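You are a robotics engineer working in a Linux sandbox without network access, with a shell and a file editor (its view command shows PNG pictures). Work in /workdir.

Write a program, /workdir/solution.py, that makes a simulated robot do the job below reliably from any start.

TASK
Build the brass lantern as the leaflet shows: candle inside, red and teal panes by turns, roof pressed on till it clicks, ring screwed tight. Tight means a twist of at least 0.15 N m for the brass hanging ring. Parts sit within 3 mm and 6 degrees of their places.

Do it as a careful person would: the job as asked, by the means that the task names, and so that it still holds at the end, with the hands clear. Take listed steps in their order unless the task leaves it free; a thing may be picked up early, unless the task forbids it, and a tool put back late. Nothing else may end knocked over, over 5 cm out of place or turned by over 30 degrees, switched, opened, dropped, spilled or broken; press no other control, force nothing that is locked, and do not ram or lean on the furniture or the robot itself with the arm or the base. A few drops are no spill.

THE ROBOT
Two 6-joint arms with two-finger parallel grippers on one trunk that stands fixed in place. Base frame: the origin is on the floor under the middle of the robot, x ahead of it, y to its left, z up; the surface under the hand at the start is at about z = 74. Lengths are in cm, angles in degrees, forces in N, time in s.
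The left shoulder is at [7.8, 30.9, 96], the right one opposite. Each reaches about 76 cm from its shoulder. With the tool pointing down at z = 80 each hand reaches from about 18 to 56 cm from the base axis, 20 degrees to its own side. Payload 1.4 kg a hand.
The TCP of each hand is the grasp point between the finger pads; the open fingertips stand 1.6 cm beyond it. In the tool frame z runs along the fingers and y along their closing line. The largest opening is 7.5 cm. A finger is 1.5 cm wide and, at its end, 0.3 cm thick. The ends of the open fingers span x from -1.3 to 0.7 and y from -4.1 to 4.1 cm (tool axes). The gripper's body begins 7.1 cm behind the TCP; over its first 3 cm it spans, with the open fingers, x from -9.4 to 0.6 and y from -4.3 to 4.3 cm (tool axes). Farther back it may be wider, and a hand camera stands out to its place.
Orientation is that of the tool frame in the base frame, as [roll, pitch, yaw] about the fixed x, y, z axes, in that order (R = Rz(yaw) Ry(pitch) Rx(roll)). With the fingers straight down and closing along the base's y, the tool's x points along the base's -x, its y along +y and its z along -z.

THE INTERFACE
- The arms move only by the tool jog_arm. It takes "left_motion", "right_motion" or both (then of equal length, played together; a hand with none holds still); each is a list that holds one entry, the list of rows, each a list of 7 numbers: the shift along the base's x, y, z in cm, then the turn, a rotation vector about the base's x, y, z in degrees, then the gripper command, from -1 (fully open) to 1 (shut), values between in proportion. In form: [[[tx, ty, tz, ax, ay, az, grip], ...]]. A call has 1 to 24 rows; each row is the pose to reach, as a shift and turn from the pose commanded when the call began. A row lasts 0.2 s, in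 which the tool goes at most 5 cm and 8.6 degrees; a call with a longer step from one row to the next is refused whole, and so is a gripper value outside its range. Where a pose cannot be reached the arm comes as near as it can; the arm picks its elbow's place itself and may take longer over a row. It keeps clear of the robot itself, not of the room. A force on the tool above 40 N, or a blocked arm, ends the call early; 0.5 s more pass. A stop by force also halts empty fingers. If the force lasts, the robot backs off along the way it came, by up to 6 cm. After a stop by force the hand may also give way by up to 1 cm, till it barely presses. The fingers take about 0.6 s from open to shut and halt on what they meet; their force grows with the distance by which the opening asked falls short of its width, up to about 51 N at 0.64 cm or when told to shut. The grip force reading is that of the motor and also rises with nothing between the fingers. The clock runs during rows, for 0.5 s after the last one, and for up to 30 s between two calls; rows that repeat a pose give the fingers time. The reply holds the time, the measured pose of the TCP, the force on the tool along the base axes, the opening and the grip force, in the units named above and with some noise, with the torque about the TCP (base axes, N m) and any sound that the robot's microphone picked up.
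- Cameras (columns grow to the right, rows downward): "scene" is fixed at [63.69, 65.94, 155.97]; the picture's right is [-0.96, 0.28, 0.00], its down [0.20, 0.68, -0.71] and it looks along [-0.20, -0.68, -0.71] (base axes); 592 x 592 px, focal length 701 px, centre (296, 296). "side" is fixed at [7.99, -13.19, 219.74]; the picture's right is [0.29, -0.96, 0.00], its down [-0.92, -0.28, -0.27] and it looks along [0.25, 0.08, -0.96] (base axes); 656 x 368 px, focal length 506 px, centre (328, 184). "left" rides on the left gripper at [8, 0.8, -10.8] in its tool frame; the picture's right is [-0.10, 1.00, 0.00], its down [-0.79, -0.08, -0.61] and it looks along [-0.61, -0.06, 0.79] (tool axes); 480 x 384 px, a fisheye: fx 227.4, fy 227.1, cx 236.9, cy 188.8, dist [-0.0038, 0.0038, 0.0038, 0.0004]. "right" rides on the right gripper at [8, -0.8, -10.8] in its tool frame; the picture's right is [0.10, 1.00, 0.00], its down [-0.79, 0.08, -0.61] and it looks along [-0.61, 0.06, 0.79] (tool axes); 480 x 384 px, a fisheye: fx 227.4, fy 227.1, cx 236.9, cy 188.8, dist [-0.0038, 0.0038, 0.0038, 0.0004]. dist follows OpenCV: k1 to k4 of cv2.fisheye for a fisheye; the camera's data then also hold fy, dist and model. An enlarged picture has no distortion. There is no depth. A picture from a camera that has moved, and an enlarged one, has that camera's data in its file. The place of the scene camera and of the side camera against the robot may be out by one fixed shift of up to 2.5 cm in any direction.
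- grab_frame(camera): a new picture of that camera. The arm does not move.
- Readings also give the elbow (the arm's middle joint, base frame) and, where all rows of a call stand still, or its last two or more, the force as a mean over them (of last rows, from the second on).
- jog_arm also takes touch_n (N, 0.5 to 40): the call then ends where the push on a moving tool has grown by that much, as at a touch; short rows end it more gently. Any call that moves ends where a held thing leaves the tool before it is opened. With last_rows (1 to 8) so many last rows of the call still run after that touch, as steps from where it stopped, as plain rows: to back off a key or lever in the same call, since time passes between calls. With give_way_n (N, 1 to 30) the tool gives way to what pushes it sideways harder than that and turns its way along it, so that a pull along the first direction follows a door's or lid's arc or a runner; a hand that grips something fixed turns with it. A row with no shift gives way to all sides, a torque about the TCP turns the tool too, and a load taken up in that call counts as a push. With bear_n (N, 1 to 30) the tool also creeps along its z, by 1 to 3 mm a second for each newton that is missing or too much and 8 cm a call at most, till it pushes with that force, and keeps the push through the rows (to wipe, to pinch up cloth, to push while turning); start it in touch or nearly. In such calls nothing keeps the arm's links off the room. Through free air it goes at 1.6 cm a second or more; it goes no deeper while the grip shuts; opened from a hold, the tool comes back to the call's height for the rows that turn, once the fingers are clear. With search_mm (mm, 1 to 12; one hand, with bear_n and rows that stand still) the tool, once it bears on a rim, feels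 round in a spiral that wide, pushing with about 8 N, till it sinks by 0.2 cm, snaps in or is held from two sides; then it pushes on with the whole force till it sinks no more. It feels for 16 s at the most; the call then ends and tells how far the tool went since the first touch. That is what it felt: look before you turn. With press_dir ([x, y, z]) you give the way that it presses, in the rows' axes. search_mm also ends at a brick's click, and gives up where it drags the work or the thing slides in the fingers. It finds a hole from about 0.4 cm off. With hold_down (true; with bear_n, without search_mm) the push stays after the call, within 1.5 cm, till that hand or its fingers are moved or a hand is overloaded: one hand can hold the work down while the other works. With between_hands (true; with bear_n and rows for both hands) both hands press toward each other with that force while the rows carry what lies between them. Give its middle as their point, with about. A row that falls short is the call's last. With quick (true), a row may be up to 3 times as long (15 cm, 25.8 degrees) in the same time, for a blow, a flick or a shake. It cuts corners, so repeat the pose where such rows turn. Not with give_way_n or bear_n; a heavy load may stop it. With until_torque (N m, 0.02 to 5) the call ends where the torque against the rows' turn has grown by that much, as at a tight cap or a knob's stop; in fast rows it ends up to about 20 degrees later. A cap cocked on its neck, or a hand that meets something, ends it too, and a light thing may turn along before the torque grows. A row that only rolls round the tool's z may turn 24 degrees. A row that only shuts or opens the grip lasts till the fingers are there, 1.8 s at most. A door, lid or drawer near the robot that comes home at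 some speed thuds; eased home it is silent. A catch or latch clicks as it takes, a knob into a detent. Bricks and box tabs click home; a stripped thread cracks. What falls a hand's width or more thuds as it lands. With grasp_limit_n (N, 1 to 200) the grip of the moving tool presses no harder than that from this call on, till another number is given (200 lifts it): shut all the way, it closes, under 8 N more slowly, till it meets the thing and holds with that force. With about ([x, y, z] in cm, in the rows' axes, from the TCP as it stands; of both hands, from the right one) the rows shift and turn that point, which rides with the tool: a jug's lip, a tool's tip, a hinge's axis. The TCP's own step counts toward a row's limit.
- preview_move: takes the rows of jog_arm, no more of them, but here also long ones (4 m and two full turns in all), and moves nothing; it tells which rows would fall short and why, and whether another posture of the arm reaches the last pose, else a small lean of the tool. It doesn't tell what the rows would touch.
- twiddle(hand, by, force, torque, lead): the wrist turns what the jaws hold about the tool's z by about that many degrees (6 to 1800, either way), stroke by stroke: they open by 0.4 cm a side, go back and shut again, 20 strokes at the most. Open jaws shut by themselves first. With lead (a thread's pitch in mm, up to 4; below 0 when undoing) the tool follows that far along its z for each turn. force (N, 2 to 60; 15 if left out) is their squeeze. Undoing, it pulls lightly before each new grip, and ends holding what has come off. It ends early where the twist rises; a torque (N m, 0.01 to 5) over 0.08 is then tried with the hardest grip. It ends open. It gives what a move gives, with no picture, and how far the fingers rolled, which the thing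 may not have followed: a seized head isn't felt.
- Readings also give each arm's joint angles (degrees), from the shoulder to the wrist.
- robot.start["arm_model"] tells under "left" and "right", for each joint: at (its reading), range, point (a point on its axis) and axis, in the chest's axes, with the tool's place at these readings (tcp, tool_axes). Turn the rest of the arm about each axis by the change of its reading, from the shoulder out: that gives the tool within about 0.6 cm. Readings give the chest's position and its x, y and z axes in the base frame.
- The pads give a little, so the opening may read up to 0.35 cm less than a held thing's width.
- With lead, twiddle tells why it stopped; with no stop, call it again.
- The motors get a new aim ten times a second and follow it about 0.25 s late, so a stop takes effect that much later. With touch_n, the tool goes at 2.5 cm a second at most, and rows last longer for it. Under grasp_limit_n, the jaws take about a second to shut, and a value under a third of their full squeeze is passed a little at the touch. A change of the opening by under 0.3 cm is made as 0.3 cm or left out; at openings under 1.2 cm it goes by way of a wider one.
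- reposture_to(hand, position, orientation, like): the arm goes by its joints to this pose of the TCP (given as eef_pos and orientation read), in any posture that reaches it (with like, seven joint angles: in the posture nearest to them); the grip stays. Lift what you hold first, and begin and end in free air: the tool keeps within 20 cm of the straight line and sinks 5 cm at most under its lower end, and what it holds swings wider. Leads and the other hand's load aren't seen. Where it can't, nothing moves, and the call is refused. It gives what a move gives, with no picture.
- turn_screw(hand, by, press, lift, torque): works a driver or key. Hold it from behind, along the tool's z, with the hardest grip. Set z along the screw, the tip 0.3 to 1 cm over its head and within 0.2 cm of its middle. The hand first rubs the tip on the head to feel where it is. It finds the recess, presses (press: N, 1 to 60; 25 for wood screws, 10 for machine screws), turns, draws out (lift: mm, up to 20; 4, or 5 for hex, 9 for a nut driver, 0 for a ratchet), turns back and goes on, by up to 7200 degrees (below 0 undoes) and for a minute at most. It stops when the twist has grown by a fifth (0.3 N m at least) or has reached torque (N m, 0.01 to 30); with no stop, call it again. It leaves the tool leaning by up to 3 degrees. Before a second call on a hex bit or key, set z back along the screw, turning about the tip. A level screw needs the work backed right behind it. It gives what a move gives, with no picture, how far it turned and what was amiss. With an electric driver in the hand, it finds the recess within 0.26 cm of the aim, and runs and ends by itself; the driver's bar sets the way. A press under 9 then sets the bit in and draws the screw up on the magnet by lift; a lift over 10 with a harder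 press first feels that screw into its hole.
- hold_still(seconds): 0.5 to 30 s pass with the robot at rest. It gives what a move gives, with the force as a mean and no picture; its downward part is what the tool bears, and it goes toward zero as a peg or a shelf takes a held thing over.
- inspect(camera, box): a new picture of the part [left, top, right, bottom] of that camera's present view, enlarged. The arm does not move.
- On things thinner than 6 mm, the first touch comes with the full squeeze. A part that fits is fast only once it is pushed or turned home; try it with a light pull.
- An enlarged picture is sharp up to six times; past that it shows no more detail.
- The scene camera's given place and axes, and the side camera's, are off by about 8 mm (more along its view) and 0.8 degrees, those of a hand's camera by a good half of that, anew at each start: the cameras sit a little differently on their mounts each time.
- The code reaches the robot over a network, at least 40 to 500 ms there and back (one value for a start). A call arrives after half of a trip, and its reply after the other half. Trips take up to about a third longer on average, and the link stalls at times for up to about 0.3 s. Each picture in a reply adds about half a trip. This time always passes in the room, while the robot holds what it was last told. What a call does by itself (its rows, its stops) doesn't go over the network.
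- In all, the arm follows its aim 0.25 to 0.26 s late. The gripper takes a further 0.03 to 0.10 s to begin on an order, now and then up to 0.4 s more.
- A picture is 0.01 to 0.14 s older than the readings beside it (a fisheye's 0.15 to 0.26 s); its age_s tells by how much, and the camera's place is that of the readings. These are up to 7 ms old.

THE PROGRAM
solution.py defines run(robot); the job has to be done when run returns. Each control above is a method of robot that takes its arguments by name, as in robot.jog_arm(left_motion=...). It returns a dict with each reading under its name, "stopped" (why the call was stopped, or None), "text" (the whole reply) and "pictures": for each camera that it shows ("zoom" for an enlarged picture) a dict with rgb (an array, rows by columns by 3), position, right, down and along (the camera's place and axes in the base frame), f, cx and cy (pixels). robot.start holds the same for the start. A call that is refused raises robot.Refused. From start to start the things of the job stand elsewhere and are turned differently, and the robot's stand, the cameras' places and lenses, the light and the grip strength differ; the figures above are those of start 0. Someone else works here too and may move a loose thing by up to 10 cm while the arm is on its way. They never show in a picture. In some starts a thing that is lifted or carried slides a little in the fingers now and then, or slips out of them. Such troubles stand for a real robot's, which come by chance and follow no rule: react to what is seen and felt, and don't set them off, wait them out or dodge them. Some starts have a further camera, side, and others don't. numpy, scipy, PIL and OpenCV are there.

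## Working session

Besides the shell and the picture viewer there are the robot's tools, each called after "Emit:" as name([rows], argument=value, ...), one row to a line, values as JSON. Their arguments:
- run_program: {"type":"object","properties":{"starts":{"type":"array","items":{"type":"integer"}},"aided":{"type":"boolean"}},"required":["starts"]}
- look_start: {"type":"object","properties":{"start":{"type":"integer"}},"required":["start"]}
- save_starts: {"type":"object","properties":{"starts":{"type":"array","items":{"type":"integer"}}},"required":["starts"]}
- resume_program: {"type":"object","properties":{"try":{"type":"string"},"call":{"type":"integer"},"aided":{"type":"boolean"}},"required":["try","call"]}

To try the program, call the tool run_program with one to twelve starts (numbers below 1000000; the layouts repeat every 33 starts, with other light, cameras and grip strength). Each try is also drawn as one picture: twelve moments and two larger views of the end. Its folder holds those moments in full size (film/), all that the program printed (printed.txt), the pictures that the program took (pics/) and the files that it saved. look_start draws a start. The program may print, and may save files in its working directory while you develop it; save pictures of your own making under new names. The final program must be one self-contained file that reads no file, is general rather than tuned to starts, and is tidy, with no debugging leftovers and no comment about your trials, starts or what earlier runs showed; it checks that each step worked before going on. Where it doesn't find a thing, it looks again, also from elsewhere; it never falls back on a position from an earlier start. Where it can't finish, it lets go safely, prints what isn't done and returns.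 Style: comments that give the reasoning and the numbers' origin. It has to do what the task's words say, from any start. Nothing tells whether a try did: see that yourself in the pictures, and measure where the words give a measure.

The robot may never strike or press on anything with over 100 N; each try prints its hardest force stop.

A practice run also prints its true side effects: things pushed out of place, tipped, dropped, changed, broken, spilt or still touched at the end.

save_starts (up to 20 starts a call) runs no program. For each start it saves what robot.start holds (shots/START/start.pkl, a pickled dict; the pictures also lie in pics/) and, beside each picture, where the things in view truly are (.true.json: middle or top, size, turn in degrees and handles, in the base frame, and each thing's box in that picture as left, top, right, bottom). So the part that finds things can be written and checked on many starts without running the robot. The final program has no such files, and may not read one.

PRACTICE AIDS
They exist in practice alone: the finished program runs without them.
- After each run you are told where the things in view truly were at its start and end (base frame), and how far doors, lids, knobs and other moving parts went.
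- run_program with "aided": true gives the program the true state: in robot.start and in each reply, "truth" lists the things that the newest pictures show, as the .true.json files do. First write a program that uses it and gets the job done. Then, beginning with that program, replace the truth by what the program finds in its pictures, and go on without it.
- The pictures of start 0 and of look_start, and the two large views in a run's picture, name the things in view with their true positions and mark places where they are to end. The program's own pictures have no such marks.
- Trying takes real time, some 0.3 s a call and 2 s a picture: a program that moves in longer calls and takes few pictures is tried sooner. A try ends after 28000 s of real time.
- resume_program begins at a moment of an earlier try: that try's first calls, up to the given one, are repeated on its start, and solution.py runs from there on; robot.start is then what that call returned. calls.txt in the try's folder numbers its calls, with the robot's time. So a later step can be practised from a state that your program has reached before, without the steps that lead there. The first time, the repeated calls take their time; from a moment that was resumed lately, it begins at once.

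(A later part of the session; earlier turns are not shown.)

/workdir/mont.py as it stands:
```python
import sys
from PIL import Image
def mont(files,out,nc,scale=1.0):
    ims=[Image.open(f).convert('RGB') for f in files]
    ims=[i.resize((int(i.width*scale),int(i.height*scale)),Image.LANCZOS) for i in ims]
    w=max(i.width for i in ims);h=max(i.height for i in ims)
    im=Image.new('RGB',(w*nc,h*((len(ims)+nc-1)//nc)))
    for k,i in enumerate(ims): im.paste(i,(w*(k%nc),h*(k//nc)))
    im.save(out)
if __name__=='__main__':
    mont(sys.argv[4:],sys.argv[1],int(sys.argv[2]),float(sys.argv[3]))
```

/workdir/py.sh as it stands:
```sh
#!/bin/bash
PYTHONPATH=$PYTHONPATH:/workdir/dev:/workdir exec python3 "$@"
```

Emit:
run_program(starts=[20,21,22,23,24,25,26,27,28,29,30,31])

```text
start 20: the program ran to its end; ended at 824 s after 507 calls; force stops 0; side effects: none; picture: runs/024_start20/film.png
truly, at the start (base frame, cm): brass lantern frame middle [46.2, -4.4, 79.6], turned -96.0 degrees; short battery candle middle [30.9, -2.5, 78.3], turned 17.0 degrees; red glass pane middle [52.8, 36.0, 79.4], turned -123.0 degrees; teal glass pane middle [61.1, 30.5, 79.4], turned -123.0 degrees; red glass pane middle [48.4, 29.3, 79.4], turned -123.0 degrees; teal glass pane middle [56.7, 23.8, 79.4], turned -123.0 degrees; red glass pane middle [44.0, 22.6, 79.4], turned -123.0 degrees; teal glass pane middle [52.3, 17.1, 79.4], turned -123.0 degrees; red glass bead middle [50.3, -42.3, 75.2], turned 170.0 degrees; brass lantern roof middle [47.5, -25.4, 79.3], turned 67.0 degrees; brass hanging ring middle [32.0, -37.4, 76.6], turned -59.0 degrees; pane rack middle [52.6, 26.6, 75.1], turned -123.0 degrees; fox lid middle [33.0, 82.0, 75.8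], turned -84.0 degrees
truly, at the end (base frame, cm): brass lantern frame middle [45.7, -1.0, 79.6], turned -69.0 degrees; short battery candle middle [45.7, -1.1, 80.1], turned -3.0 degrees; red glass pane middle [50.3, -4.6, 80.4], turned -129.0 degrees; teal glass pane middle [51.1, 1.0, 80.4], turned -69.0 degrees; red glass pane middle [40.3, -3.1, 80.4], turned -68.0 degrees; teal glass pane middle [44.9, -6.8, 80.4], turned 171.0 degrees; red glass pane middle [46.6, 4.7, 80.4], turned 171.0 degrees; teal glass pane middle [41.2, 2.6, 80.4], turned -128.0 degrees; red glass bead middle [45.7, -1.1, 93.3], turned -140.0 degrees; brass lantern roof middle [45.7, -1.0, 89.9], turned 111.0 degrees; brass hanging ring middle [45.7, -1.0, 97.1], turned 35.0 degrees; pane rack middle [52.5, 26.6, 75.1], turned -123.0 degrees
The lantern is built.

start 21: the program ran to its end; ended at 795 s after 491 calls; force stops 0; side effects: none; picture: runs/024_start21/film.png
truly, at the start (base frame, cm): brass lantern frame middle [37.2, 10.9, 79.6], turned 163.0 degrees; short battery candle middle [35.7, -10.8, 78.3], turned 129.0 degrees; red glass pane middle [36.5, 45.9, 79.4], turned -80.0 degrees; teal glass pane middle [46.3, 47.7, 79.4], turned -80.0 degrees; red glass pane middle [38.0, 38.0, 79.4], turned -80.0 degrees; teal glass pane middle [47.8, 39.8, 79.4], turned -80.0 degrees; red glass pane middle [39.4, 30.1, 79.4], turned -80.0 degrees; teal glass pane middle [49.2, 31.9, 79.4], turned -80.0 degrees; red glass bead middle [31.4, -18.0, 75.2], turned -101.0 degrees; brass lantern roof middle [57.5, -15.3, 79.3], turned 91.0 degrees; brass hanging ring middle [55.8, -30.1, 76.6], turned 176.0 degrees; pane rack middle [42.9, 38.9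, 75.1], turned -80.0 degrees
truly, at the end (base frame, cm): brass lantern frame middle [38.7, 10.5, 79.6], turned 171.0 degrees; short battery candle middle [38.8, 10.5, 80.1], turned 120.0 degrees; red glass pane middle [43.3, 6.9, 80.4], turned -128.0 degrees; teal glass pane middle [44.2, 12.7, 80.4], turned -69.0 degrees; red glass pane middle [33.3, 8.4, 80.4], turned -68.0 degrees; teal glass pane middle [37.8, 4.8, 80.4], turned 172.0 degrees; red glass pane middle [39.6, 16.2, 80.4], turned 171.0 degrees; teal glass pane middle [34.1, 14.1, 80.4], turned -128.0 degrees; red glass bead middle [38.7, 10.5, 93.3], turned -91.0 degrees; brass lantern roof middle [38.7, 10.5, 89.9], turned 112.0 degrees; brass hanging ring middle [38.7, 10.5, 97.1], turned -144.0 degrees; pane rack middle [42.8, 38.9, 75.1], turned -80.0 degrees
The lantern is built.

start 22: the program ran to its end; ended at 711 s after 504 calls; force stops 0; side effects: none; picture: runs/024_start22/film.png
truly, at the start (base frame, cm): brass lantern frame middle [41.0, 8.4, 79.6], turned 174.0 degrees; short battery candle middle [33.2, -23.6, 78.3], turned -73.0 degrees; red glass pane middle [40.6, 44.8, 79.4], turned -92.0 degrees; teal glass pane middle [50.6, 44.4, 79.4], turned -92.0 degrees; red glass pane middle [40.3, 36.8, 79.4], turned -92.0 degrees; teal glass pane middle [50.3, 36.4, 79.4], turned -92.0 degrees; red glass pane middle [40.0, 28.8, 79.4], turned -92.0 degrees; teal glass pane middle [50.0, 28.5, 79.4], turned -92.0 degrees; red glass bead middle [58.8, -27.3, 75.2], turned -157.0 degrees; brass lantern roof middle [52.5, -14.6, 79.3], turned 168.0 degrees; brass hanging ring middle [44.4, -28.2, 76.6], turned 154.0 degrees; pane rack middle [45.3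, 36.6, 75.1], turned -92.0 degrees
truly, at the end (base frame, cm): brass lantern frame middle [41.0, 8.4, 79.6], turned 174.0 degrees; short battery candle middle [41.1, 8.4, 80.1], turned -62.0 degrees; red glass pane middle [40.3, 2.7, 80.4], turned 174.0 degrees; teal glass pane middle [45.8, 5.0, 80.4], turned -126.0 degrees; red glass pane middle [36.3, 11.8, 80.4], turned -126.0 degrees; teal glass pane middle [35.7, 6.1, 80.4], turned -66.0 degrees; red glass pane middle [46.3, 10.9, 80.4], turned -66.0 degrees; teal glass pane middle [41.6, 14.2, 80.4], turned 174.0 degrees; red glass bead middle [41.1, 8.4, 93.3], turned -137.0 degrees; brass lantern roof middle [41.0, 8.4, 89.9], turned 174.0 degrees; brass hanging ring middle [41.0, 8.4, 97.1], turned -145.0 degrees; pane rack middle [45.2, 36.6, 75.1], turned -92.0 degrees
Trying again: the roof caught on its way in
The lantern is built.

start 23: the program ran to its end; ended at 460 s after 363 calls; force stops 0; side effects: fanous pane is still touched; picture: runs/024_start23/film.png
truly, at the start (base frame, cm): brass lantern frame middle [64.6, -3.3, 79.6], turned 29.0 degrees; short battery candle middle [49.5, -39.0, 78.3], turned 46.0 degrees; red glass pane middle [45.0, 33.7, 79.4], turned -83.0 degrees; teal glass pane middle [55.0, 34.9, 79.4], turned -83.0 degrees; red glass pane middle [46.0, 25.8, 79.4], turned -83.0 degrees; teal glass pane middle [55.9, 26.9, 79.4], turned -83.0 degrees; red glass pane middle [46.9, 17.8, 79.4], turned -83.0 degrees; teal glass pane middle [56.9, 19.0, 79.4], turned -83.0 degrees; red glass bead middle [47.7, 0.2, 75.2], turned -99.0 degrees; brass lantern roof middle [65.9, -26.8, 79.3], turned -47.0 degrees; brass hanging ring middle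 [45.6, -46.3, 76.6], turned 49.0 degrees; pane rack middle [50.9, 26.3, 75.1], turned -83.0 degrees; fox lid middle [43.0, 82.0, 75.8], turned -84.0 degrees
truly, at the end (base frame, cm): brass lantern frame middle [43.4, -12.6, 79.6], turned -123.0 degrees; short battery candle middle [43.3, -12.5, 80.1], turned -91.0 degrees; red glass pane middle [32.5, 30.0, 102.0], turned -90.0 degrees; teal glass pane middle [55.0, 34.9, 79.4], turned -83.0 degrees; red glass pane middle [48.5, -9.9, 80.4], turned 118.0 degrees; teal glass pane middle [55.9, 26.9, 79.4], turned -83.0 degrees; red glass pane middle [43.0, -18.3, 80.4], turned 177.0 degrees; teal glass pane middle [56.9, 19.0, 79.4], turned -83.0 degrees; red glass bead middle [47.7, 0.2, 75.2], turned -99.0 degrees; brass lantern roof middle [65.9, -26.8, 79.3], turned -47.0 degrees; brass hanging ring middle [45.6, -46.3, 76.6], turned 49.0 degrees; pane rack middle [50.9, 26.3, 75.1], turned -83.0 degrees
Trying again: neither arm can carry the red pane to its place
Trying again: neither arm can carry the red pane to its place
Trying again: neither arm can carry the red pane to its place
Trying again: there is no room to set the red pane down
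Trying again: there is no room to set the red pane down
Trying again: a place is out of the left arm's reach
Giving up: a place is out of the left arm's reach
Not done: red pane, teal pane, teal pane, teal pane, roof, bead, ring

start 24: the program ran to its end; ended at 752 s after 507 calls; force stops 0; side effects: none; picture: runs/024_start24/film.png
truly, at the start (base frame, cm): brass lantern frame middle [42.6, 4.4, 79.6], turned 8.0 degrees; short battery candle middle [32.7, -19.8, 78.3], turned 119.0 degrees; red glass pane middle [47.9, 35.0, 79.4], turned -85.0 degrees; teal glass pane middle [57.9, 35.8, 79.4], turned -85.0 degrees; red glass pane middle [48.6, 27.0, 79.4], turned -85.0 degrees; teal glass pane middle [58.6, 27.9, 79.4], turned -85.0 degrees; red glass pane middle [49.3, 19.1, 79.4], turned -85.0 degrees; teal glass pane middle [59.3, 19.9, 79.4], turned -85.0 degrees; red glass bead middle [57.4, -41.7, 75.2], turned 155.0 degrees; brass lantern roof middle [49.6, -24.8, 79.3], turned 176.0 degrees; brass hanging ring middle [37.6, -38.5, 76.6], turned 28.0 degrees; pane rack middle [53.6, 27.4, 75.1], turned -85.0 degrees
truly, at the end (base frame, cm): brass lantern frame middle [42.4, 5.1, 79.6], turned -10.0 degrees; short battery candle middle [42.5, 5.2, 80.1], turned 112.0 degrees; red glass pane middle [41.5, -0.6, 80.4], turned 170.0 degrees; teal glass pane middle [46.9, 1.4, 80.4], turned -129.0 degrees; red glass pane middle [38.0, 9.0, 80.4], turned -130.0 degrees; teal glass pane middle [37.0, 3.2, 80.4], turned -70.0 degrees; red glass pane middle [47.9, 7.1, 80.4], turned -70.0 degrees; teal glass pane middle [43.5, 10.9, 80.4], turned 170.0 degrees; red glass bead middle [42.5, 5.1, 93.3], turned -155.0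 degrees; brass lantern roof middle [42.4, 5.1, 89.9], turned -130.0 degrees; brass hanging ring middle [42.4, 5.1, 97.1], turned 15.0 degrees; pane rack middle [53.6, 27.4, 75.1], turned -85.0 degrees
The lantern is built.

start 25: the program ran to its end; ended at 268 s after 188 calls; force stops 0; side effects: none; picture: runs/024_start25/film.png
truly, at the start (base frame, cm): brass lantern frame middle [61.9, 4.7, 79.6], turned -6.0 degrees; short battery candle middle [35.8, -33.6, 78.3], turned -137.0 degrees; red glass pane middle [35.0, 35.0, 79.4], turned -84.0 degrees; teal glass pane middle [44.9, 36.1, 79.4], turned -84.0 degrees; red glass pane middle [35.9, 27.1, 79.4], turned -84.0 degrees; teal glass pane middle [45.8, 28.2, 79.4], turned -84.0 degrees; red glass pane middle [36.8, 19.1, 79.4], turned -84.0 degrees; teal glass pane middle [46.7, 20.2, 79.4], turned -84.0 degrees; red glass bead middle [45.1, 6.7, 75.2], turned -14.0 degrees; brass lantern roof middle [58.4, -20.8, 79.3], turned -157.0 degrees; brass hanging ring middle [56.2, -36.6, 76.6], turned -58.0 degrees; pane rack middle [40.9, 27.6, 75.1], turned -84.0 degrees
truly, at the end (base frame, cm): brass lantern frame middle [62.1, 5.1, 79.6], turned 6.0 degrees; short battery candle middle [39.1, -30.2, 78.3], turned -123.0 degrees; red glass pane middle [35.0, 35.0, 79.4], turned -84.0 degrees; teal glass pane middle [44.9, 36.1, 79.4], turned -84.0 degrees; red glass pane middle [35.9, 27.1, 79.4], turned -84.0 degrees; teal glass pane middle [45.8, 28.2, 79.4], turned -84.0 degrees; red glass pane middle [36.8, 19.1, 79.4], turned -84.0 degrees; teal glass pane middle [46.7, 20.2, 79.4], turned -84.0 degrees; red glass bead middle [45.1, 6.7, 75.2], turned -14.0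 degrees; brass lantern roof middle [58.4, -20.8, 79.3], turned -157.0 degrees; brass hanging ring middle [56.2, -36.6, 76.6], turned -58.0 degrees; pane rack middle [40.9, 27.6, 75.1], turned -84.0 degrees
Trying again: neither arm can carry the candle to its place
Trying again: neither arm can carry the candle to its place
Trying again: neither arm can carry the candle to its place
Trying again: a place is out of the right arm's reach
Trying again: a place is out of the right arm's reach
Trying again: a place is out of the right arm's reach
Giving up: a place is out of the right arm's reach
Not done: candle, red pane, red pane, red pane, teal pane, teal pane, teal pane, roof, bead, ring

start 26: the program ran to its end; ended at 779 s after 482 calls; force stops 0; side effects: none; picture: runs/024_start26/film.png
truly, at the start (base frame, cm): brass lantern frame middle [52.3, 1.3, 79.6], turned -148.0 degrees; short battery candle middle [37.4, -20.1, 78.3], turned 93.0 degrees; red glass pane middle [37.8, 37.9, 79.4], turned -105.0 degrees; teal glass pane middle [47.4, 35.3, 79.4], turned -105.0 degrees; red glass pane middle [35.7, 30.1, 79.4], turned -105.0 degrees; teal glass pane middle [45.4, 27.5, 79.4], turned -105.0 degrees; red glass pane middle [33.6, 22.4, 79.4], turned -105.0 degrees; teal glass pane middle [43.3, 19.8, 79.4], turned -105.0 degrees; red glass bead middle [57.7, -34.7, 75.2], turned -167.0 degrees; brass lantern roof middle [57.0, -21.4, 79.3], turned 84.0 degrees; brass hanging ring middle [35.0, -40.6, 76.6], turned -133.0 degrees; pane rack middle [40.5, 28.8, 75.1], turned -105.0 degrees
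truly, at the end (base frame, cm): brass lantern frame middle [48.1, 2.2, 79.6], turned -138.0 degrees; short battery candle middle [48.0, 2.1, 80.1], turned 90.0 degrees; red glass pane middle [52.0, -2.1, 80.4], turned -138.0 degrees; teal glass pane middle [53.8, 3.4, 80.4], turned -78.0 degrees; red glass pane middle [42.4, 1.0, 80.4], turned -78.0 degrees; teal glass pane middle [46.3, -3.4, 80.4], turned 162.0 degrees; red glass pane middle [49.9, 7.7, 80.4], turned 162.0 degrees; teal glass pane middle [44.2, 6.5, 80.4], turned -138.0 degrees; red glass bead middle [48.1, 2.1, 93.3], turned -150.0 degrees; brass lantern roof middle [48.1, 2.2, 89.9], turned 102.0 degrees; brass hanging ring middle [48.1, 2.2, 97.1], turned -79.0 degrees; pane rack middle [40.5, 28.8, 75.1], turned -105.0 degrees
The lantern is built.

start 27: the program ran to its end; ended at 854 s after 504 calls; force stops 0; side effects: none; picture: runs/024_start27/film.png
truly, at the start (base frame, cm): brass lantern frame middle [32.7, 2.7, 79.6], turned -20.0 degrees; short battery candle middle [28.4, -26.6, 78.3], turned 46.0 degrees; red glass pane middle [42.5, 40.7, 79.4], turned -104.0 degrees; teal glass pane middle [52.2, 38.3, 79.4], turned -104.0 degrees; red glass pane middle [40.6, 32.9, 79.4], turned -104.0 degrees; teal glass pane middle [50.3, 30.5, 79.4], turned -104.0 degrees; red glass pane middle [38.7, 25.2, 79.4], turned -104.0 degrees; teal glass pane middle [48.4, 22.8, 79.4], turned -104.0 degrees; red glass bead middle [27.4, -17.4, 75.2], turned -97.0 degrees; brass lantern roof middle [52.9, -25.1, 79.3], turned -136.0 degrees; brass hanging ring middle [50.9, -48.3, 76.6], turned -65.0 degrees; pane rack middle [45.4, 31.7, 75.1], turned -104.0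 degrees
truly, at the end (base frame, cm): brass lantern frame middle [39.5, 6.4, 79.6], turned -6.0 degrees; short battery candle middle [39.5, 6.5, 80.1], turned 25.0 degrees; red glass pane middle [44.2, 3.1, 80.4], turned -126.0 degrees; teal glass pane middle [44.9, 8.8, 80.4], turned -66.0 degrees; red glass pane middle [34.2, 4.2, 80.4], turned -67.0 degrees; teal glass pane middle [38.9, 0.7, 80.4], turned 173.0 degrees; red glass pane middle [40.1, 12.2, 80.4], turned 174.0 degrees; teal glass pane middle [34.8, 9.8, 80.4], turned -127.0 degrees; red glass bead middle [39.5, 6.4, 93.3], turned -119.0 degrees; brass lantern roof middle [39.5, 6.4, 89.9], turned -67.0 degrees; brass hanging ring middle [39.5, 6.4, 97.1], turned 50.0 degrees; pane rack middle [45.4, 31.7, 75.1], turned -104.0 degrees
The lantern is built.

start 28: the program ran to its end; ended at 851 s after 503 calls; force stops 0; side effects: none; picture: runs/024_start28/film.png
truly, at the start (base frame, cm): brass lantern frame middle [50.5, 2.3, 79.6], turned -5.0 degrees; short battery candle middle [41.6, -12.9, 78.3], turned 162.0 degrees; red glass pane middle [52.1, 35.5, 79.4], turned -81.0 degrees; teal glass pane middle [61.9, 37.0, 79.4], turned -81.0 degrees; red glass pane middle [53.3, 27.6, 79.4], turned -81.0 degrees; teal glass pane middle [63.1, 29.1, 79.4], turned -81.0 degrees; red glass pane middle [54.5, 19.7, 79.4], turned -81.0 degrees; teal glass pane middle [64.4, 21.2, 79.4], turned -81.0 degrees; red glass bead middle [42.7, -35.3, 75.2], turned 66.0 degrees; brass lantern roof middle [61.4, -22.1, 79.3], turned 59.0 degrees; brass hanging ring middle [48.2, -24.4, 76.6], turned -79.0 degrees; pane rack middle [58.2, 28.4, 75.1], turned -81.0 degrees
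truly, at the end (base frame, cm): brass lantern frame middle [46.0, 2.0, 79.6], turned -18.0 degrees; short battery candle middle [46.0, 1.9, 80.1], turned 147.0 degrees; red glass pane middle [49.9, -2.3, 80.4], turned -139.0 degrees; teal glass pane middle [51.7, 3.1, 80.4], turned -79.0 degrees; red glass pane middle [40.2, 0.8, 80.4], turned -78.0 degrees; teal glass pane middle [44.1, -3.6, 80.4], turned 162.0 degrees; red glass pane middle [47.8, 7.5, 80.4], turned 162.0 degrees; teal glass pane middle [42.1, 6.4, 80.4], turned -138.0 degrees; red glass bead middle [46.0, 2.0, 93.3], turned 107.0 degrees; brass lantern roof middle [46.0, 2.0, 89.9], turned 102.0 degrees; brass hanging ring middle [46.0, 2.0, 97.1], turned -78.0 degrees; pane rack middle [58.1, 28.3, 75.1], turned -81.0 degrees
The lantern is built.

start 29: the program ran to its end; ended at 901 s after 579 calls; force stops 0; side effects: none; picture: runs/024_start29/film.png
truly, at the start (base frame, cm): brass lantern frame middle [51.6, 2.3, 79.6], turned 131.0 degrees; short battery candle middle [30.2, -18.1, 78.3], turned 74.0 degrees; red glass pane middle [25.9, 35.6, 79.4], turned -71.0 degrees; teal glass pane middle [35.4, 38.8, 79.4], turned -71.0 degrees; red glass pane middle [28.6, 28.0, 79.4], turned -71.0 degrees; teal glass pane middle [38.0, 31.3, 79.4], turned -71.0 degrees; red glass pane middle [31.2, 20.4, 79.4], turned -71.0 degrees; teal glass pane middle [40.6, 23.7, 79.4], turned -71.0 degrees; red glass bead middle [35.1, -1.6, 75.2], turned -77.0 degrees; brass lantern roof middle [43.9, -21.7, 79.3], turned 13.0 degrees; brass hanging ring middle [31.1, -36.5, 76.6], turned 62.0 degrees; pane rack middle [33.3, 29.6, 75.1], turned -71.0 degrees
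truly, at the end (base frame, cm): brass lantern frame middle [44.8, 6.7, 79.6], turned -75.0 degrees; short battery candle middle [44.7, 6.8, 80.1], turned -137.0 degrees; red glass pane middle [40.6, 10.8, 80.4], turned -135.0 degrees; teal glass pane middle [39.1, 5.2, 80.4], turned -75.0 degrees; red glass pane middle [50.4, 8.3, 80.4], turned 105.0 degrees; teal glass pane middle [46.3, 12.3, 80.4], turned 165.0 degrees; red glass pane middle [43.3, 1.0, 80.4], turned -15.0 degrees; teal glass pane middle [48.8, 2.6, 80.4], turned -135.0 degrees; red glass bead middle [44.8, 6.7, 93.3], turned -79.0 degrees; brass lantern roof middle [44.8, 6.7, 89.9], turned 45.0 degrees; brass hanging ring middle [44.8, 6.7, 97.1], turned 35.0 degrees; pane rack middle [33.2, 29.6, 75.1], turned -71.0 degrees
Trying again: the ring missed the stud
The lantern is built.

start 30: the program ran to its end; ended at 771 s after 531 calls; force stops 0; side effects: none; picture: runs/024_start30/film.png
truly, at the start (base frame, cm): brass lantern frame middle [61.4, -5.5, 79.6], turned 69.0 degrees; short battery candle middle [55.2, -36.3, 78.3], turned -102.0 degrees; red glass pane middle [47.1, 29.1, 79.4], turned -72.0 degrees; teal glass pane middle [56.6, 32.1, 79.4], turned -72.0 degrees; red glass pane middle [49.5, 21.5, 79.4], turned -72.0 degrees; teal glass pane middle [59.1, 24.5, 79.4], turned -72.0 degrees; red glass pane middle [51.9, 13.9, 79.4], turned -72.0 degrees; teal glass pane middle [61.5, 16.9, 79.4], turned -72.0 degrees; red glass bead middle [43.1, -14.9, 75.2], turned 131.0 degrees; brass lantern roof middle [69.5, -31.6, 79.3], turned 153.0 degrees; brass hanging ring middle [46.9, -46.1, 76.6], turned -113.0 degrees; pane rack middle [54.3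, 23.0, 75.1], turned -72.0 degrees
truly, at the end (base frame, cm): brass lantern frame middle [46.1, -2.5, 79.6], turned 49.0 degrees; short battery candle middle [46.1, -2.5, 80.1], turned -68.0 degrees; red glass pane middle [50.5, -6.2, 80.4], turned -131.0 degrees; teal glass pane middle [51.6, -0.6, 80.4], turned -71.0 degrees; red glass pane middle [40.6, -4.3, 80.4], turned -71.0 degrees; teal glass pane middle [45.0, -8.2, 80.4], turned 170.0 degrees; red glass pane middle [47.2, 3.3, 80.4], turned 169.0 degrees; teal glass pane middle [41.7, 1.3, 80.4], turned -131.0 degrees; red glass bead middle [46.1, -2.5, 93.3], turned 94.0 degrees; brass lantern roof middle [46.1, -2.5, 89.9], turned -131.0 degrees; brass hanging ring middle [46.1, -2.5, 97.1], turned -110.0 degrees; pane rack middle [54.3, 23.0, 75.1], turned -72.0 degrees
Trying again: the roof caught on its way in
The lantern is built.

start 31: the program ran to its end; ended at 688 s after 486 calls; force stops 0; side effects: none; picture: runs/024_start31/film.png
truly, at the start (base frame, cm): brass lantern frame middle [41.1, 7.0, 79.6], turned -10.0 degrees; short battery candle middle [27.7, -7.4, 78.3], turned 60.0 degrees; red glass pane middle [45.7, 43.1, 79.4], turned -84.0 degrees; teal glass pane middle [55.6, 44.2, 79.4], turned -84.0 degrees; red glass pane middle [46.6, 35.2, 79.4], turned -84.0 degrees; teal glass pane middle [56.5, 36.3, 79.4], turned -84.0 degrees; red glass pane middle [47.5, 27.2, 79.4], turned -84.0 degrees; teal glass pane middle [57.4, 28.3, 79.4], turned -84.0 degrees; red glass bead middle [36.4, -28.7, 75.2], turned 91.0 degrees; brass lantern roof middle [52.9, -13.3, 79.3], turned -64.0 degrees; brass hanging ring middle [34.7, -20.0, 76.6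], turned 127.0 degrees; pane rack middle [51.5, 35.7, 75.1], turned -84.0 degrees
truly, at the end (base frame, cm): brass lantern frame middle [41.2, 7.0, 79.6], turned -19.0 degrees; short battery candle middle [41.3, 6.9, 80.1], turned 10.0 degrees; red glass pane middle [45.0, 2.6, 80.4], turned -139.0 degrees; teal glass pane middle [46.9, 8.0, 80.4], turned -79.0 degrees; red glass pane middle [35.4, 5.9, 80.4], turned -79.0 degrees; teal glass pane middle [39.2, 1.5, 80.4], turned 161.0 degrees; red glass pane middle [43.1, 12.4, 80.4], turned 161.0 degrees; teal glass pane middle [37.3, 11.4, 80.4], turned -139.0 degrees; red glass bead middle [41.2, 7.0, 93.3], turned 103.0 degrees; brass lantern roof middle [41.2, 7.0, 89.9], turned -19.0 degrees; brass hanging ring middle [41.2, 7.0, 97.1], turned 122.0 degrees; pane rack middle [51.5, 35.7, 75.1], turned -84.0 degrees
The lantern is built.
```

```bash
cd /workdir; ./py.sh mont.py /tmp/m.png 4 0.6 runs/024_start23/film/00_* runs/024_start23/film/11_* runs/024_start25/film/00_* runs/024_start25/film/11_*; ls shots | head -40; ls runs/024_start23
```

```text
0
1
10
11
12
13
14
15
16
17
18
19
2
3
4
5
6
7
8
9
calls.txt
film
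film.png
pics
printed.txt
solution.py
```

View /tmp/m.png

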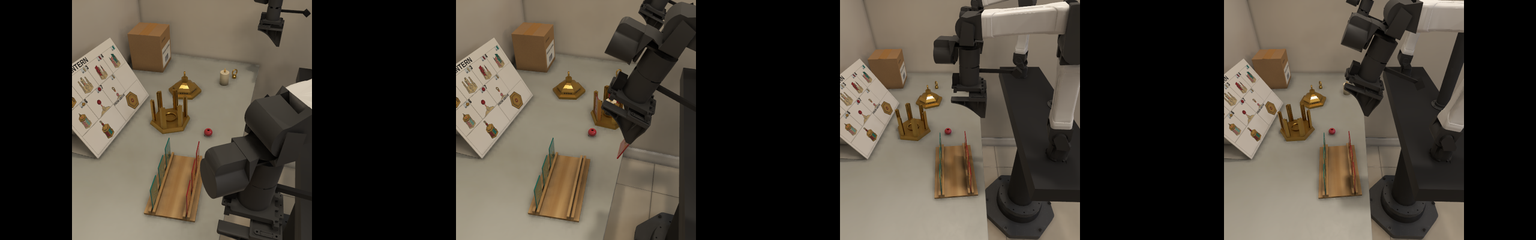

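```bash
cd /workdir && wc -l src/*.py && cat src/7_plan.py
```

```text
   150 src/1_geometry.py
   139 src/2_shapes.py
   281 src/3_vision.py
   108 src/4_world.py
   208 src/5_arm.py
   306 src/6_bench.py
   188 src/7_plan.py
   350 src/8_rescue.py
   403 src/9_job.py
  2133 total
# ---------------------------------------------------------------------------------------------------- planning

def hold(height, pad, period, tilts, opening, widths, force, approach):
    """How a part is held.

    The point of its axis at height goes to pad (x and z in the tool's frame), and the same grip fits every period
    degrees round it. Tool tilts are listed best first: more tilt reaches farther, but lowers the hand's camera.
    The hand comes down from approach above with the given opening, and squeezes with force (N).
    """
    return SimpleNamespace(**locals())


PANE_HOLD = hold(7.1, (0.1, 1.2), 180, (35, 30, 40, 25, 20, 45, 15, 10, 5, 0), 7.0, [PANE_WIDTH], 30, 4)
HOLD = {"candle": hold(5.4, (-0.1, 0.7), 15, (20, 25, 15, 30, 10, 35, 0, 40), 7.0, [4.4], 35, 6),
        "red pane": PANE_HOLD, "teal pane": PANE_HOLD,
        "roof": hold(7.0, (-0.2, 0.4), 60, (25, 30, 20, 35, 40, 10, 45, 50, 55, 60, 0), 6.0, [2.6], 50, 6.5),
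        "bead": hold(1.2, (0.0, 0.75), 15, (30, 35, 25, 40, 45, 20, 15, 5), 6.0, [3.35], 30, 4),
        "ring": hold(3.2, (-0.35, 0.25), 90, (35, 40, 30, 45, 25, 50, 15, 5), 6.0, [0.7, 3.7], 35, 5),
        "fallen pane": hold(7.3, (0.1, 0.6), 180, (), 7.0, [PANE_WIDTH], 40, 5),
        "stud": hold(9.0, (0.0, 0.7), 15, (), 3.5, [0.8], 50, 6)}
ROOF_SEAT = 10.57  # height of the roof's rim in the frame once it has clicked
BEAD_SEAT = ROOF_SEAT + NECK_TOP
RING_SEAT = BEAD_SEAT + BEAD_HEIGHT


def grip(name, tilt):
    """The tool's pose in the part's frame."""
    how = HOLD[name]
    return tool_at([0, 0, how.height], 0, tilt) @ pose([-how.pad[0], 0, -how.pad[1]])


def leaflet():
    """The steps: part, seat in the frame, height at which it enters, turns that fit the seat, and usual hand.

    Once a part has left the place where it waited, astray is the point where it was last known to be.
    """
    steps = [("candle", spin(30) @ up(FLOOR), POST_TOP, 60, "right")]  # at these turns the fingers pass the posts
    steps += [(name, spin(angle) @ pose([PANE_RADIUS, 0, FLOOR]), POST_TOP, 180, "left")
              for name, first in (("red pane", 30), ("teal pane", 90)) for angle in range(first, 360, 120)]
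    steps += [("roof", up(ROOF_SEAT), POST_TOP, 60, "right"),
              ("bead", up(BEAD_SEAT), ROOF_SEAT + STUD_TOP, 15, "right"),
              ("ring", up(RING_SEAT), ROOF_SEAT + STUD_TOP, 15, "right")]
    return [SimpleNamespace(name=name, seat=seat, depth=mouth - seat[2, 3], period=period, hand=hand,
                            astray=None, placed=False, fastened=False, entries=0, failed_grips=[])
            for name, seat, mouth, period, hand in steps]


def facing(arm, P, period, count=1):
    """The count turns of P, by multiples of period, whose x points most nearly away from the arm's shoulder."""
    away = arm.heading_to(P) - yaw_of(P)
    return [P @ spin(a) for a in sorted(range(0, 360, period), key=lambda a: abs(wrap(a - away)))[:count]]


class Planner(Bench):
    """Chooses grips, and keeps the frame where the arms can work on it."""

    def __init__(self, robot):
        super().__init__(robot)
        self.todo = leaflet()

    def source(self, step):
        """Where the step's part waits. Panes leave the rack in the order of their steps."""
        if "pane" not in step.name:
            return self.place(step.name)
        waiting = [id(s) for s in self.todo if "pane" in s.name]
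        return self.place("rack") @ self.contents["rack"][waiting.index(id(step)) - len(waiting)][1]

    def pick_options(self, arm, step):
        """For each tilt at which the arm can take the part: the cost, and the part's pose turned to suit the grip."""
        how, options = HOLD[step.name], {}
        for P, tilt in itertools.product(facing(arm, self.source(step), how.period, 11), how.tilts):
            T = P @ grip(step.name, tilt)
            room = arm.room(T, up(how.approach) @ T)
            if room > 0.3:
                gap = self.grip_clearance(T, how.opening, "rack" if "pane" in step.name else step.name)
                cost = abs(wrap(yaw_of(P) - arm.heading_to(P))) / 40 + 4 * max(0, 1.5 - room) + 4 * max(0, 1.5 - gap)
                if gap > 0 and cost < options.get(tilt, [np.inf])[0]:
                    options[tilt] = (cost, P)
        return options

    def seat_room(self, arm, step, F, tilt):
        """The arm's room over the seat with the frame at F; the ring must also be turned there."""
        G = grip(step.name, tilt)
        turns = (-35, 35) if step.name == "ring" else (0,)
        return max(arm.room(*[P @ up(z) @ spin(a) @ G for a in turns for z in (0, step.depth + 2)])
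                   for P in facing(arm, F @ step.seat, step.period))

    def choose_grip(self, step):
        """The arm, the part's pose and the tool's pose in it that reach both part and seat most comfortably."""
        options = []
        for arm in self.arms.values():
            for tilt, (cost, P) in self.pick_options(arm, step).items():
                room = self.seat_room(arm, step, self.place("frame"), tilt)
                cost += 0.4 * HOLD[step.name].tilts.index(tilt) + 5 * (arm.hand != step.hand) + 4 * max(0, 2.5 - room)
                if room > 0.2:
                    options.append((cost, arm, P, grip(step.name, tilt)))
        if not options:
            raise Trouble("neither arm can carry the %s to its place" % step.name)
        return min(options, key=lambda option: option[0])[1:]

    def carriers(self, step):
        """Each arm that has the step's part or can take it, with the largest tilt of the tool worth counting on."""
        if step is self.todo[0] and self.loaded():
            return [(self.loaded(), 180 - lean_of(self.loaded().load.T))]
        if step.astray is not None:
            return []
        most = 45 if "pane" in step.name or step.name == "ring" else 35
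        tilts = {arm: self.pick_options(arm, step) for arm in self.arms.values()}
        return [(arm, min(max(tilts[arm]), most)) for arm in tilts if tilts[arm]]

    def free_spots(self):
        """Places on the table to which the frame can slide in a straight line."""
        here, things = self.place("frame")[:2, 3], self.obstacles(without=["frame"])[1:]

        def gaps(xy):
            return norm(things[:, :2] - np.linspace(here, xy, 20)[:, None], axis=2).min(0) - things[:, 2] - 8.3

        spots = lattice(np.arange(34, 58, 1.5), np.arange(-15, 16, 1.5), [1])
        spots = spots[(spots @ self.table.T).max(1) < -2.5, :2]
        return [here] + [xy for xy in spots if (gaps(xy) > np.minimum(3.0, gaps(here) - 0.1)).all()]

    def arrange(self):
        """If the next step is out of reach, or on an empty frame any step, moves the frame to the best free spot."""
        carriers = [self.carriers(step) for step in self.todo]

        def shortfall(arm, step, F, tilt):
            return max(0, 2 - self.seat_room(arm, step, F, tilt)) + 0.4 * (arm.hand != step.hand)

        def shortfalls(F, spare_tilt):
            return np.array([min((shortfall(arm, step, F, tilt - spare_tilt) for arm, tilt in able), default=0)
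                             for step, able in zip(self.todo, carriers)])

        def cost(T):
            weights = 1 + 6 * 0.5 ** np.arange(len(self.todo))  # later steps can have the frame moved again
            return weights @ shortfalls(T, 5) + 0.05 * norm(offset(F, T)[:3]) + 0.005 * abs(offset(F, T)[5])

        empty = not self.contents["frame"]
        for _ in range(4):
            F = self.place("frame")
            now = shortfalls(F, 0)[:None if empty else 1]
            dbg('short', now)
            if now.max() < 0.5:
                return
            # The left arm, which brings the panes, does best with a slot square to it.
            goal = min((standing(*xy, yaw_of(F) + wrap(bearing(xy - shoulder("left")[:2]) + 30 - yaw_of(F), 60) + a)
                        for xy in self.free_spots() for a in ((0, 60) if empty else (0, 60, -60))), key=cost)
            dbg('goal', goal[:2, 3], yaw_of(goal), shortfalls(goal, 5))
            if (now < shortfalls(goal, 0)[:len(now)] + 0.4).all():
                return
            if empty:  # its six sides are alike, so they are just numbered anew
                F = F @ spin(offset(F, goal)[5] - wrap(offset(F, goal)[5], 60))
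                self.survey.put("frame", F)
            if (np.abs(offset(F, goal)[[0, 1, 5]]) < [1.2, 1.2, 5]).all():
                return
            if not empty or shortfalls(F, 0).max() >= 0.5:
                self.slide_frame(goal)

    def slide_frame(self, goal):
        """Takes the frame by a post and slides it over the table, as far toward goal as one grip allows."""
        F, free, options = self.place("frame"), [arm for arm in self.arms.values() if not arm.load], []
        for arm, post, side, tilt, share in itertools.product(free, range(0, 360, 60), (-90, 90),
                                                              (25, 35, 45, 55, 65), (1, 0.7, 0.4)):
            G = spin(post) @ tool_at([6.5, 0, POST_TOP - 1.1], side, tilt) @ pose([0.1, 0, -0.7])
            end = nudge(F, offset(F, goal) * share)
            room = arm.room(up(4) @ F @ G, F @ G, end @ G, up(4) @ end @ G)
            if room > 0.8 and min(self.grip_clearance(T @ G, 4, "frame") for T in (F, end)) > 1.5:
                options.append((tilt / 20 - min(room, 2.5) - 10 * share, arm, G, end))
        if not options:
            raise Trouble("the frame is out of reach")
        _, arm, G, end = min(options, key=lambda option: option[0])
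        self.park(self.other(arm))
        arm.open_to(4)
        self.travel(arm, up(4) @ F @ G)
        self.confirm_place("frame", arm)
        arm.descend(self.place("frame") @ G, 0.2)
        arm.shut(45)
        dbg('post', arm.hand, arm.opening, end[:2, 3], yaw_of(end))
        if not 1.1 < arm.opening < 2.0:  # a post is 1.6 cm thick
            raise Trouble("the frame's post wasn't gripped")
        arm.glide(end @ G, 0.6)
        arm.settle(end @ G, 0.25, tries=2)
        self.survey.put("frame", arm.tool() @ inv(G))
        arm.let_go(2.5)
        arm.glide(up(4) @ arm.tool())
        self.visit(arm, "frame")
        self.park(arm)
```

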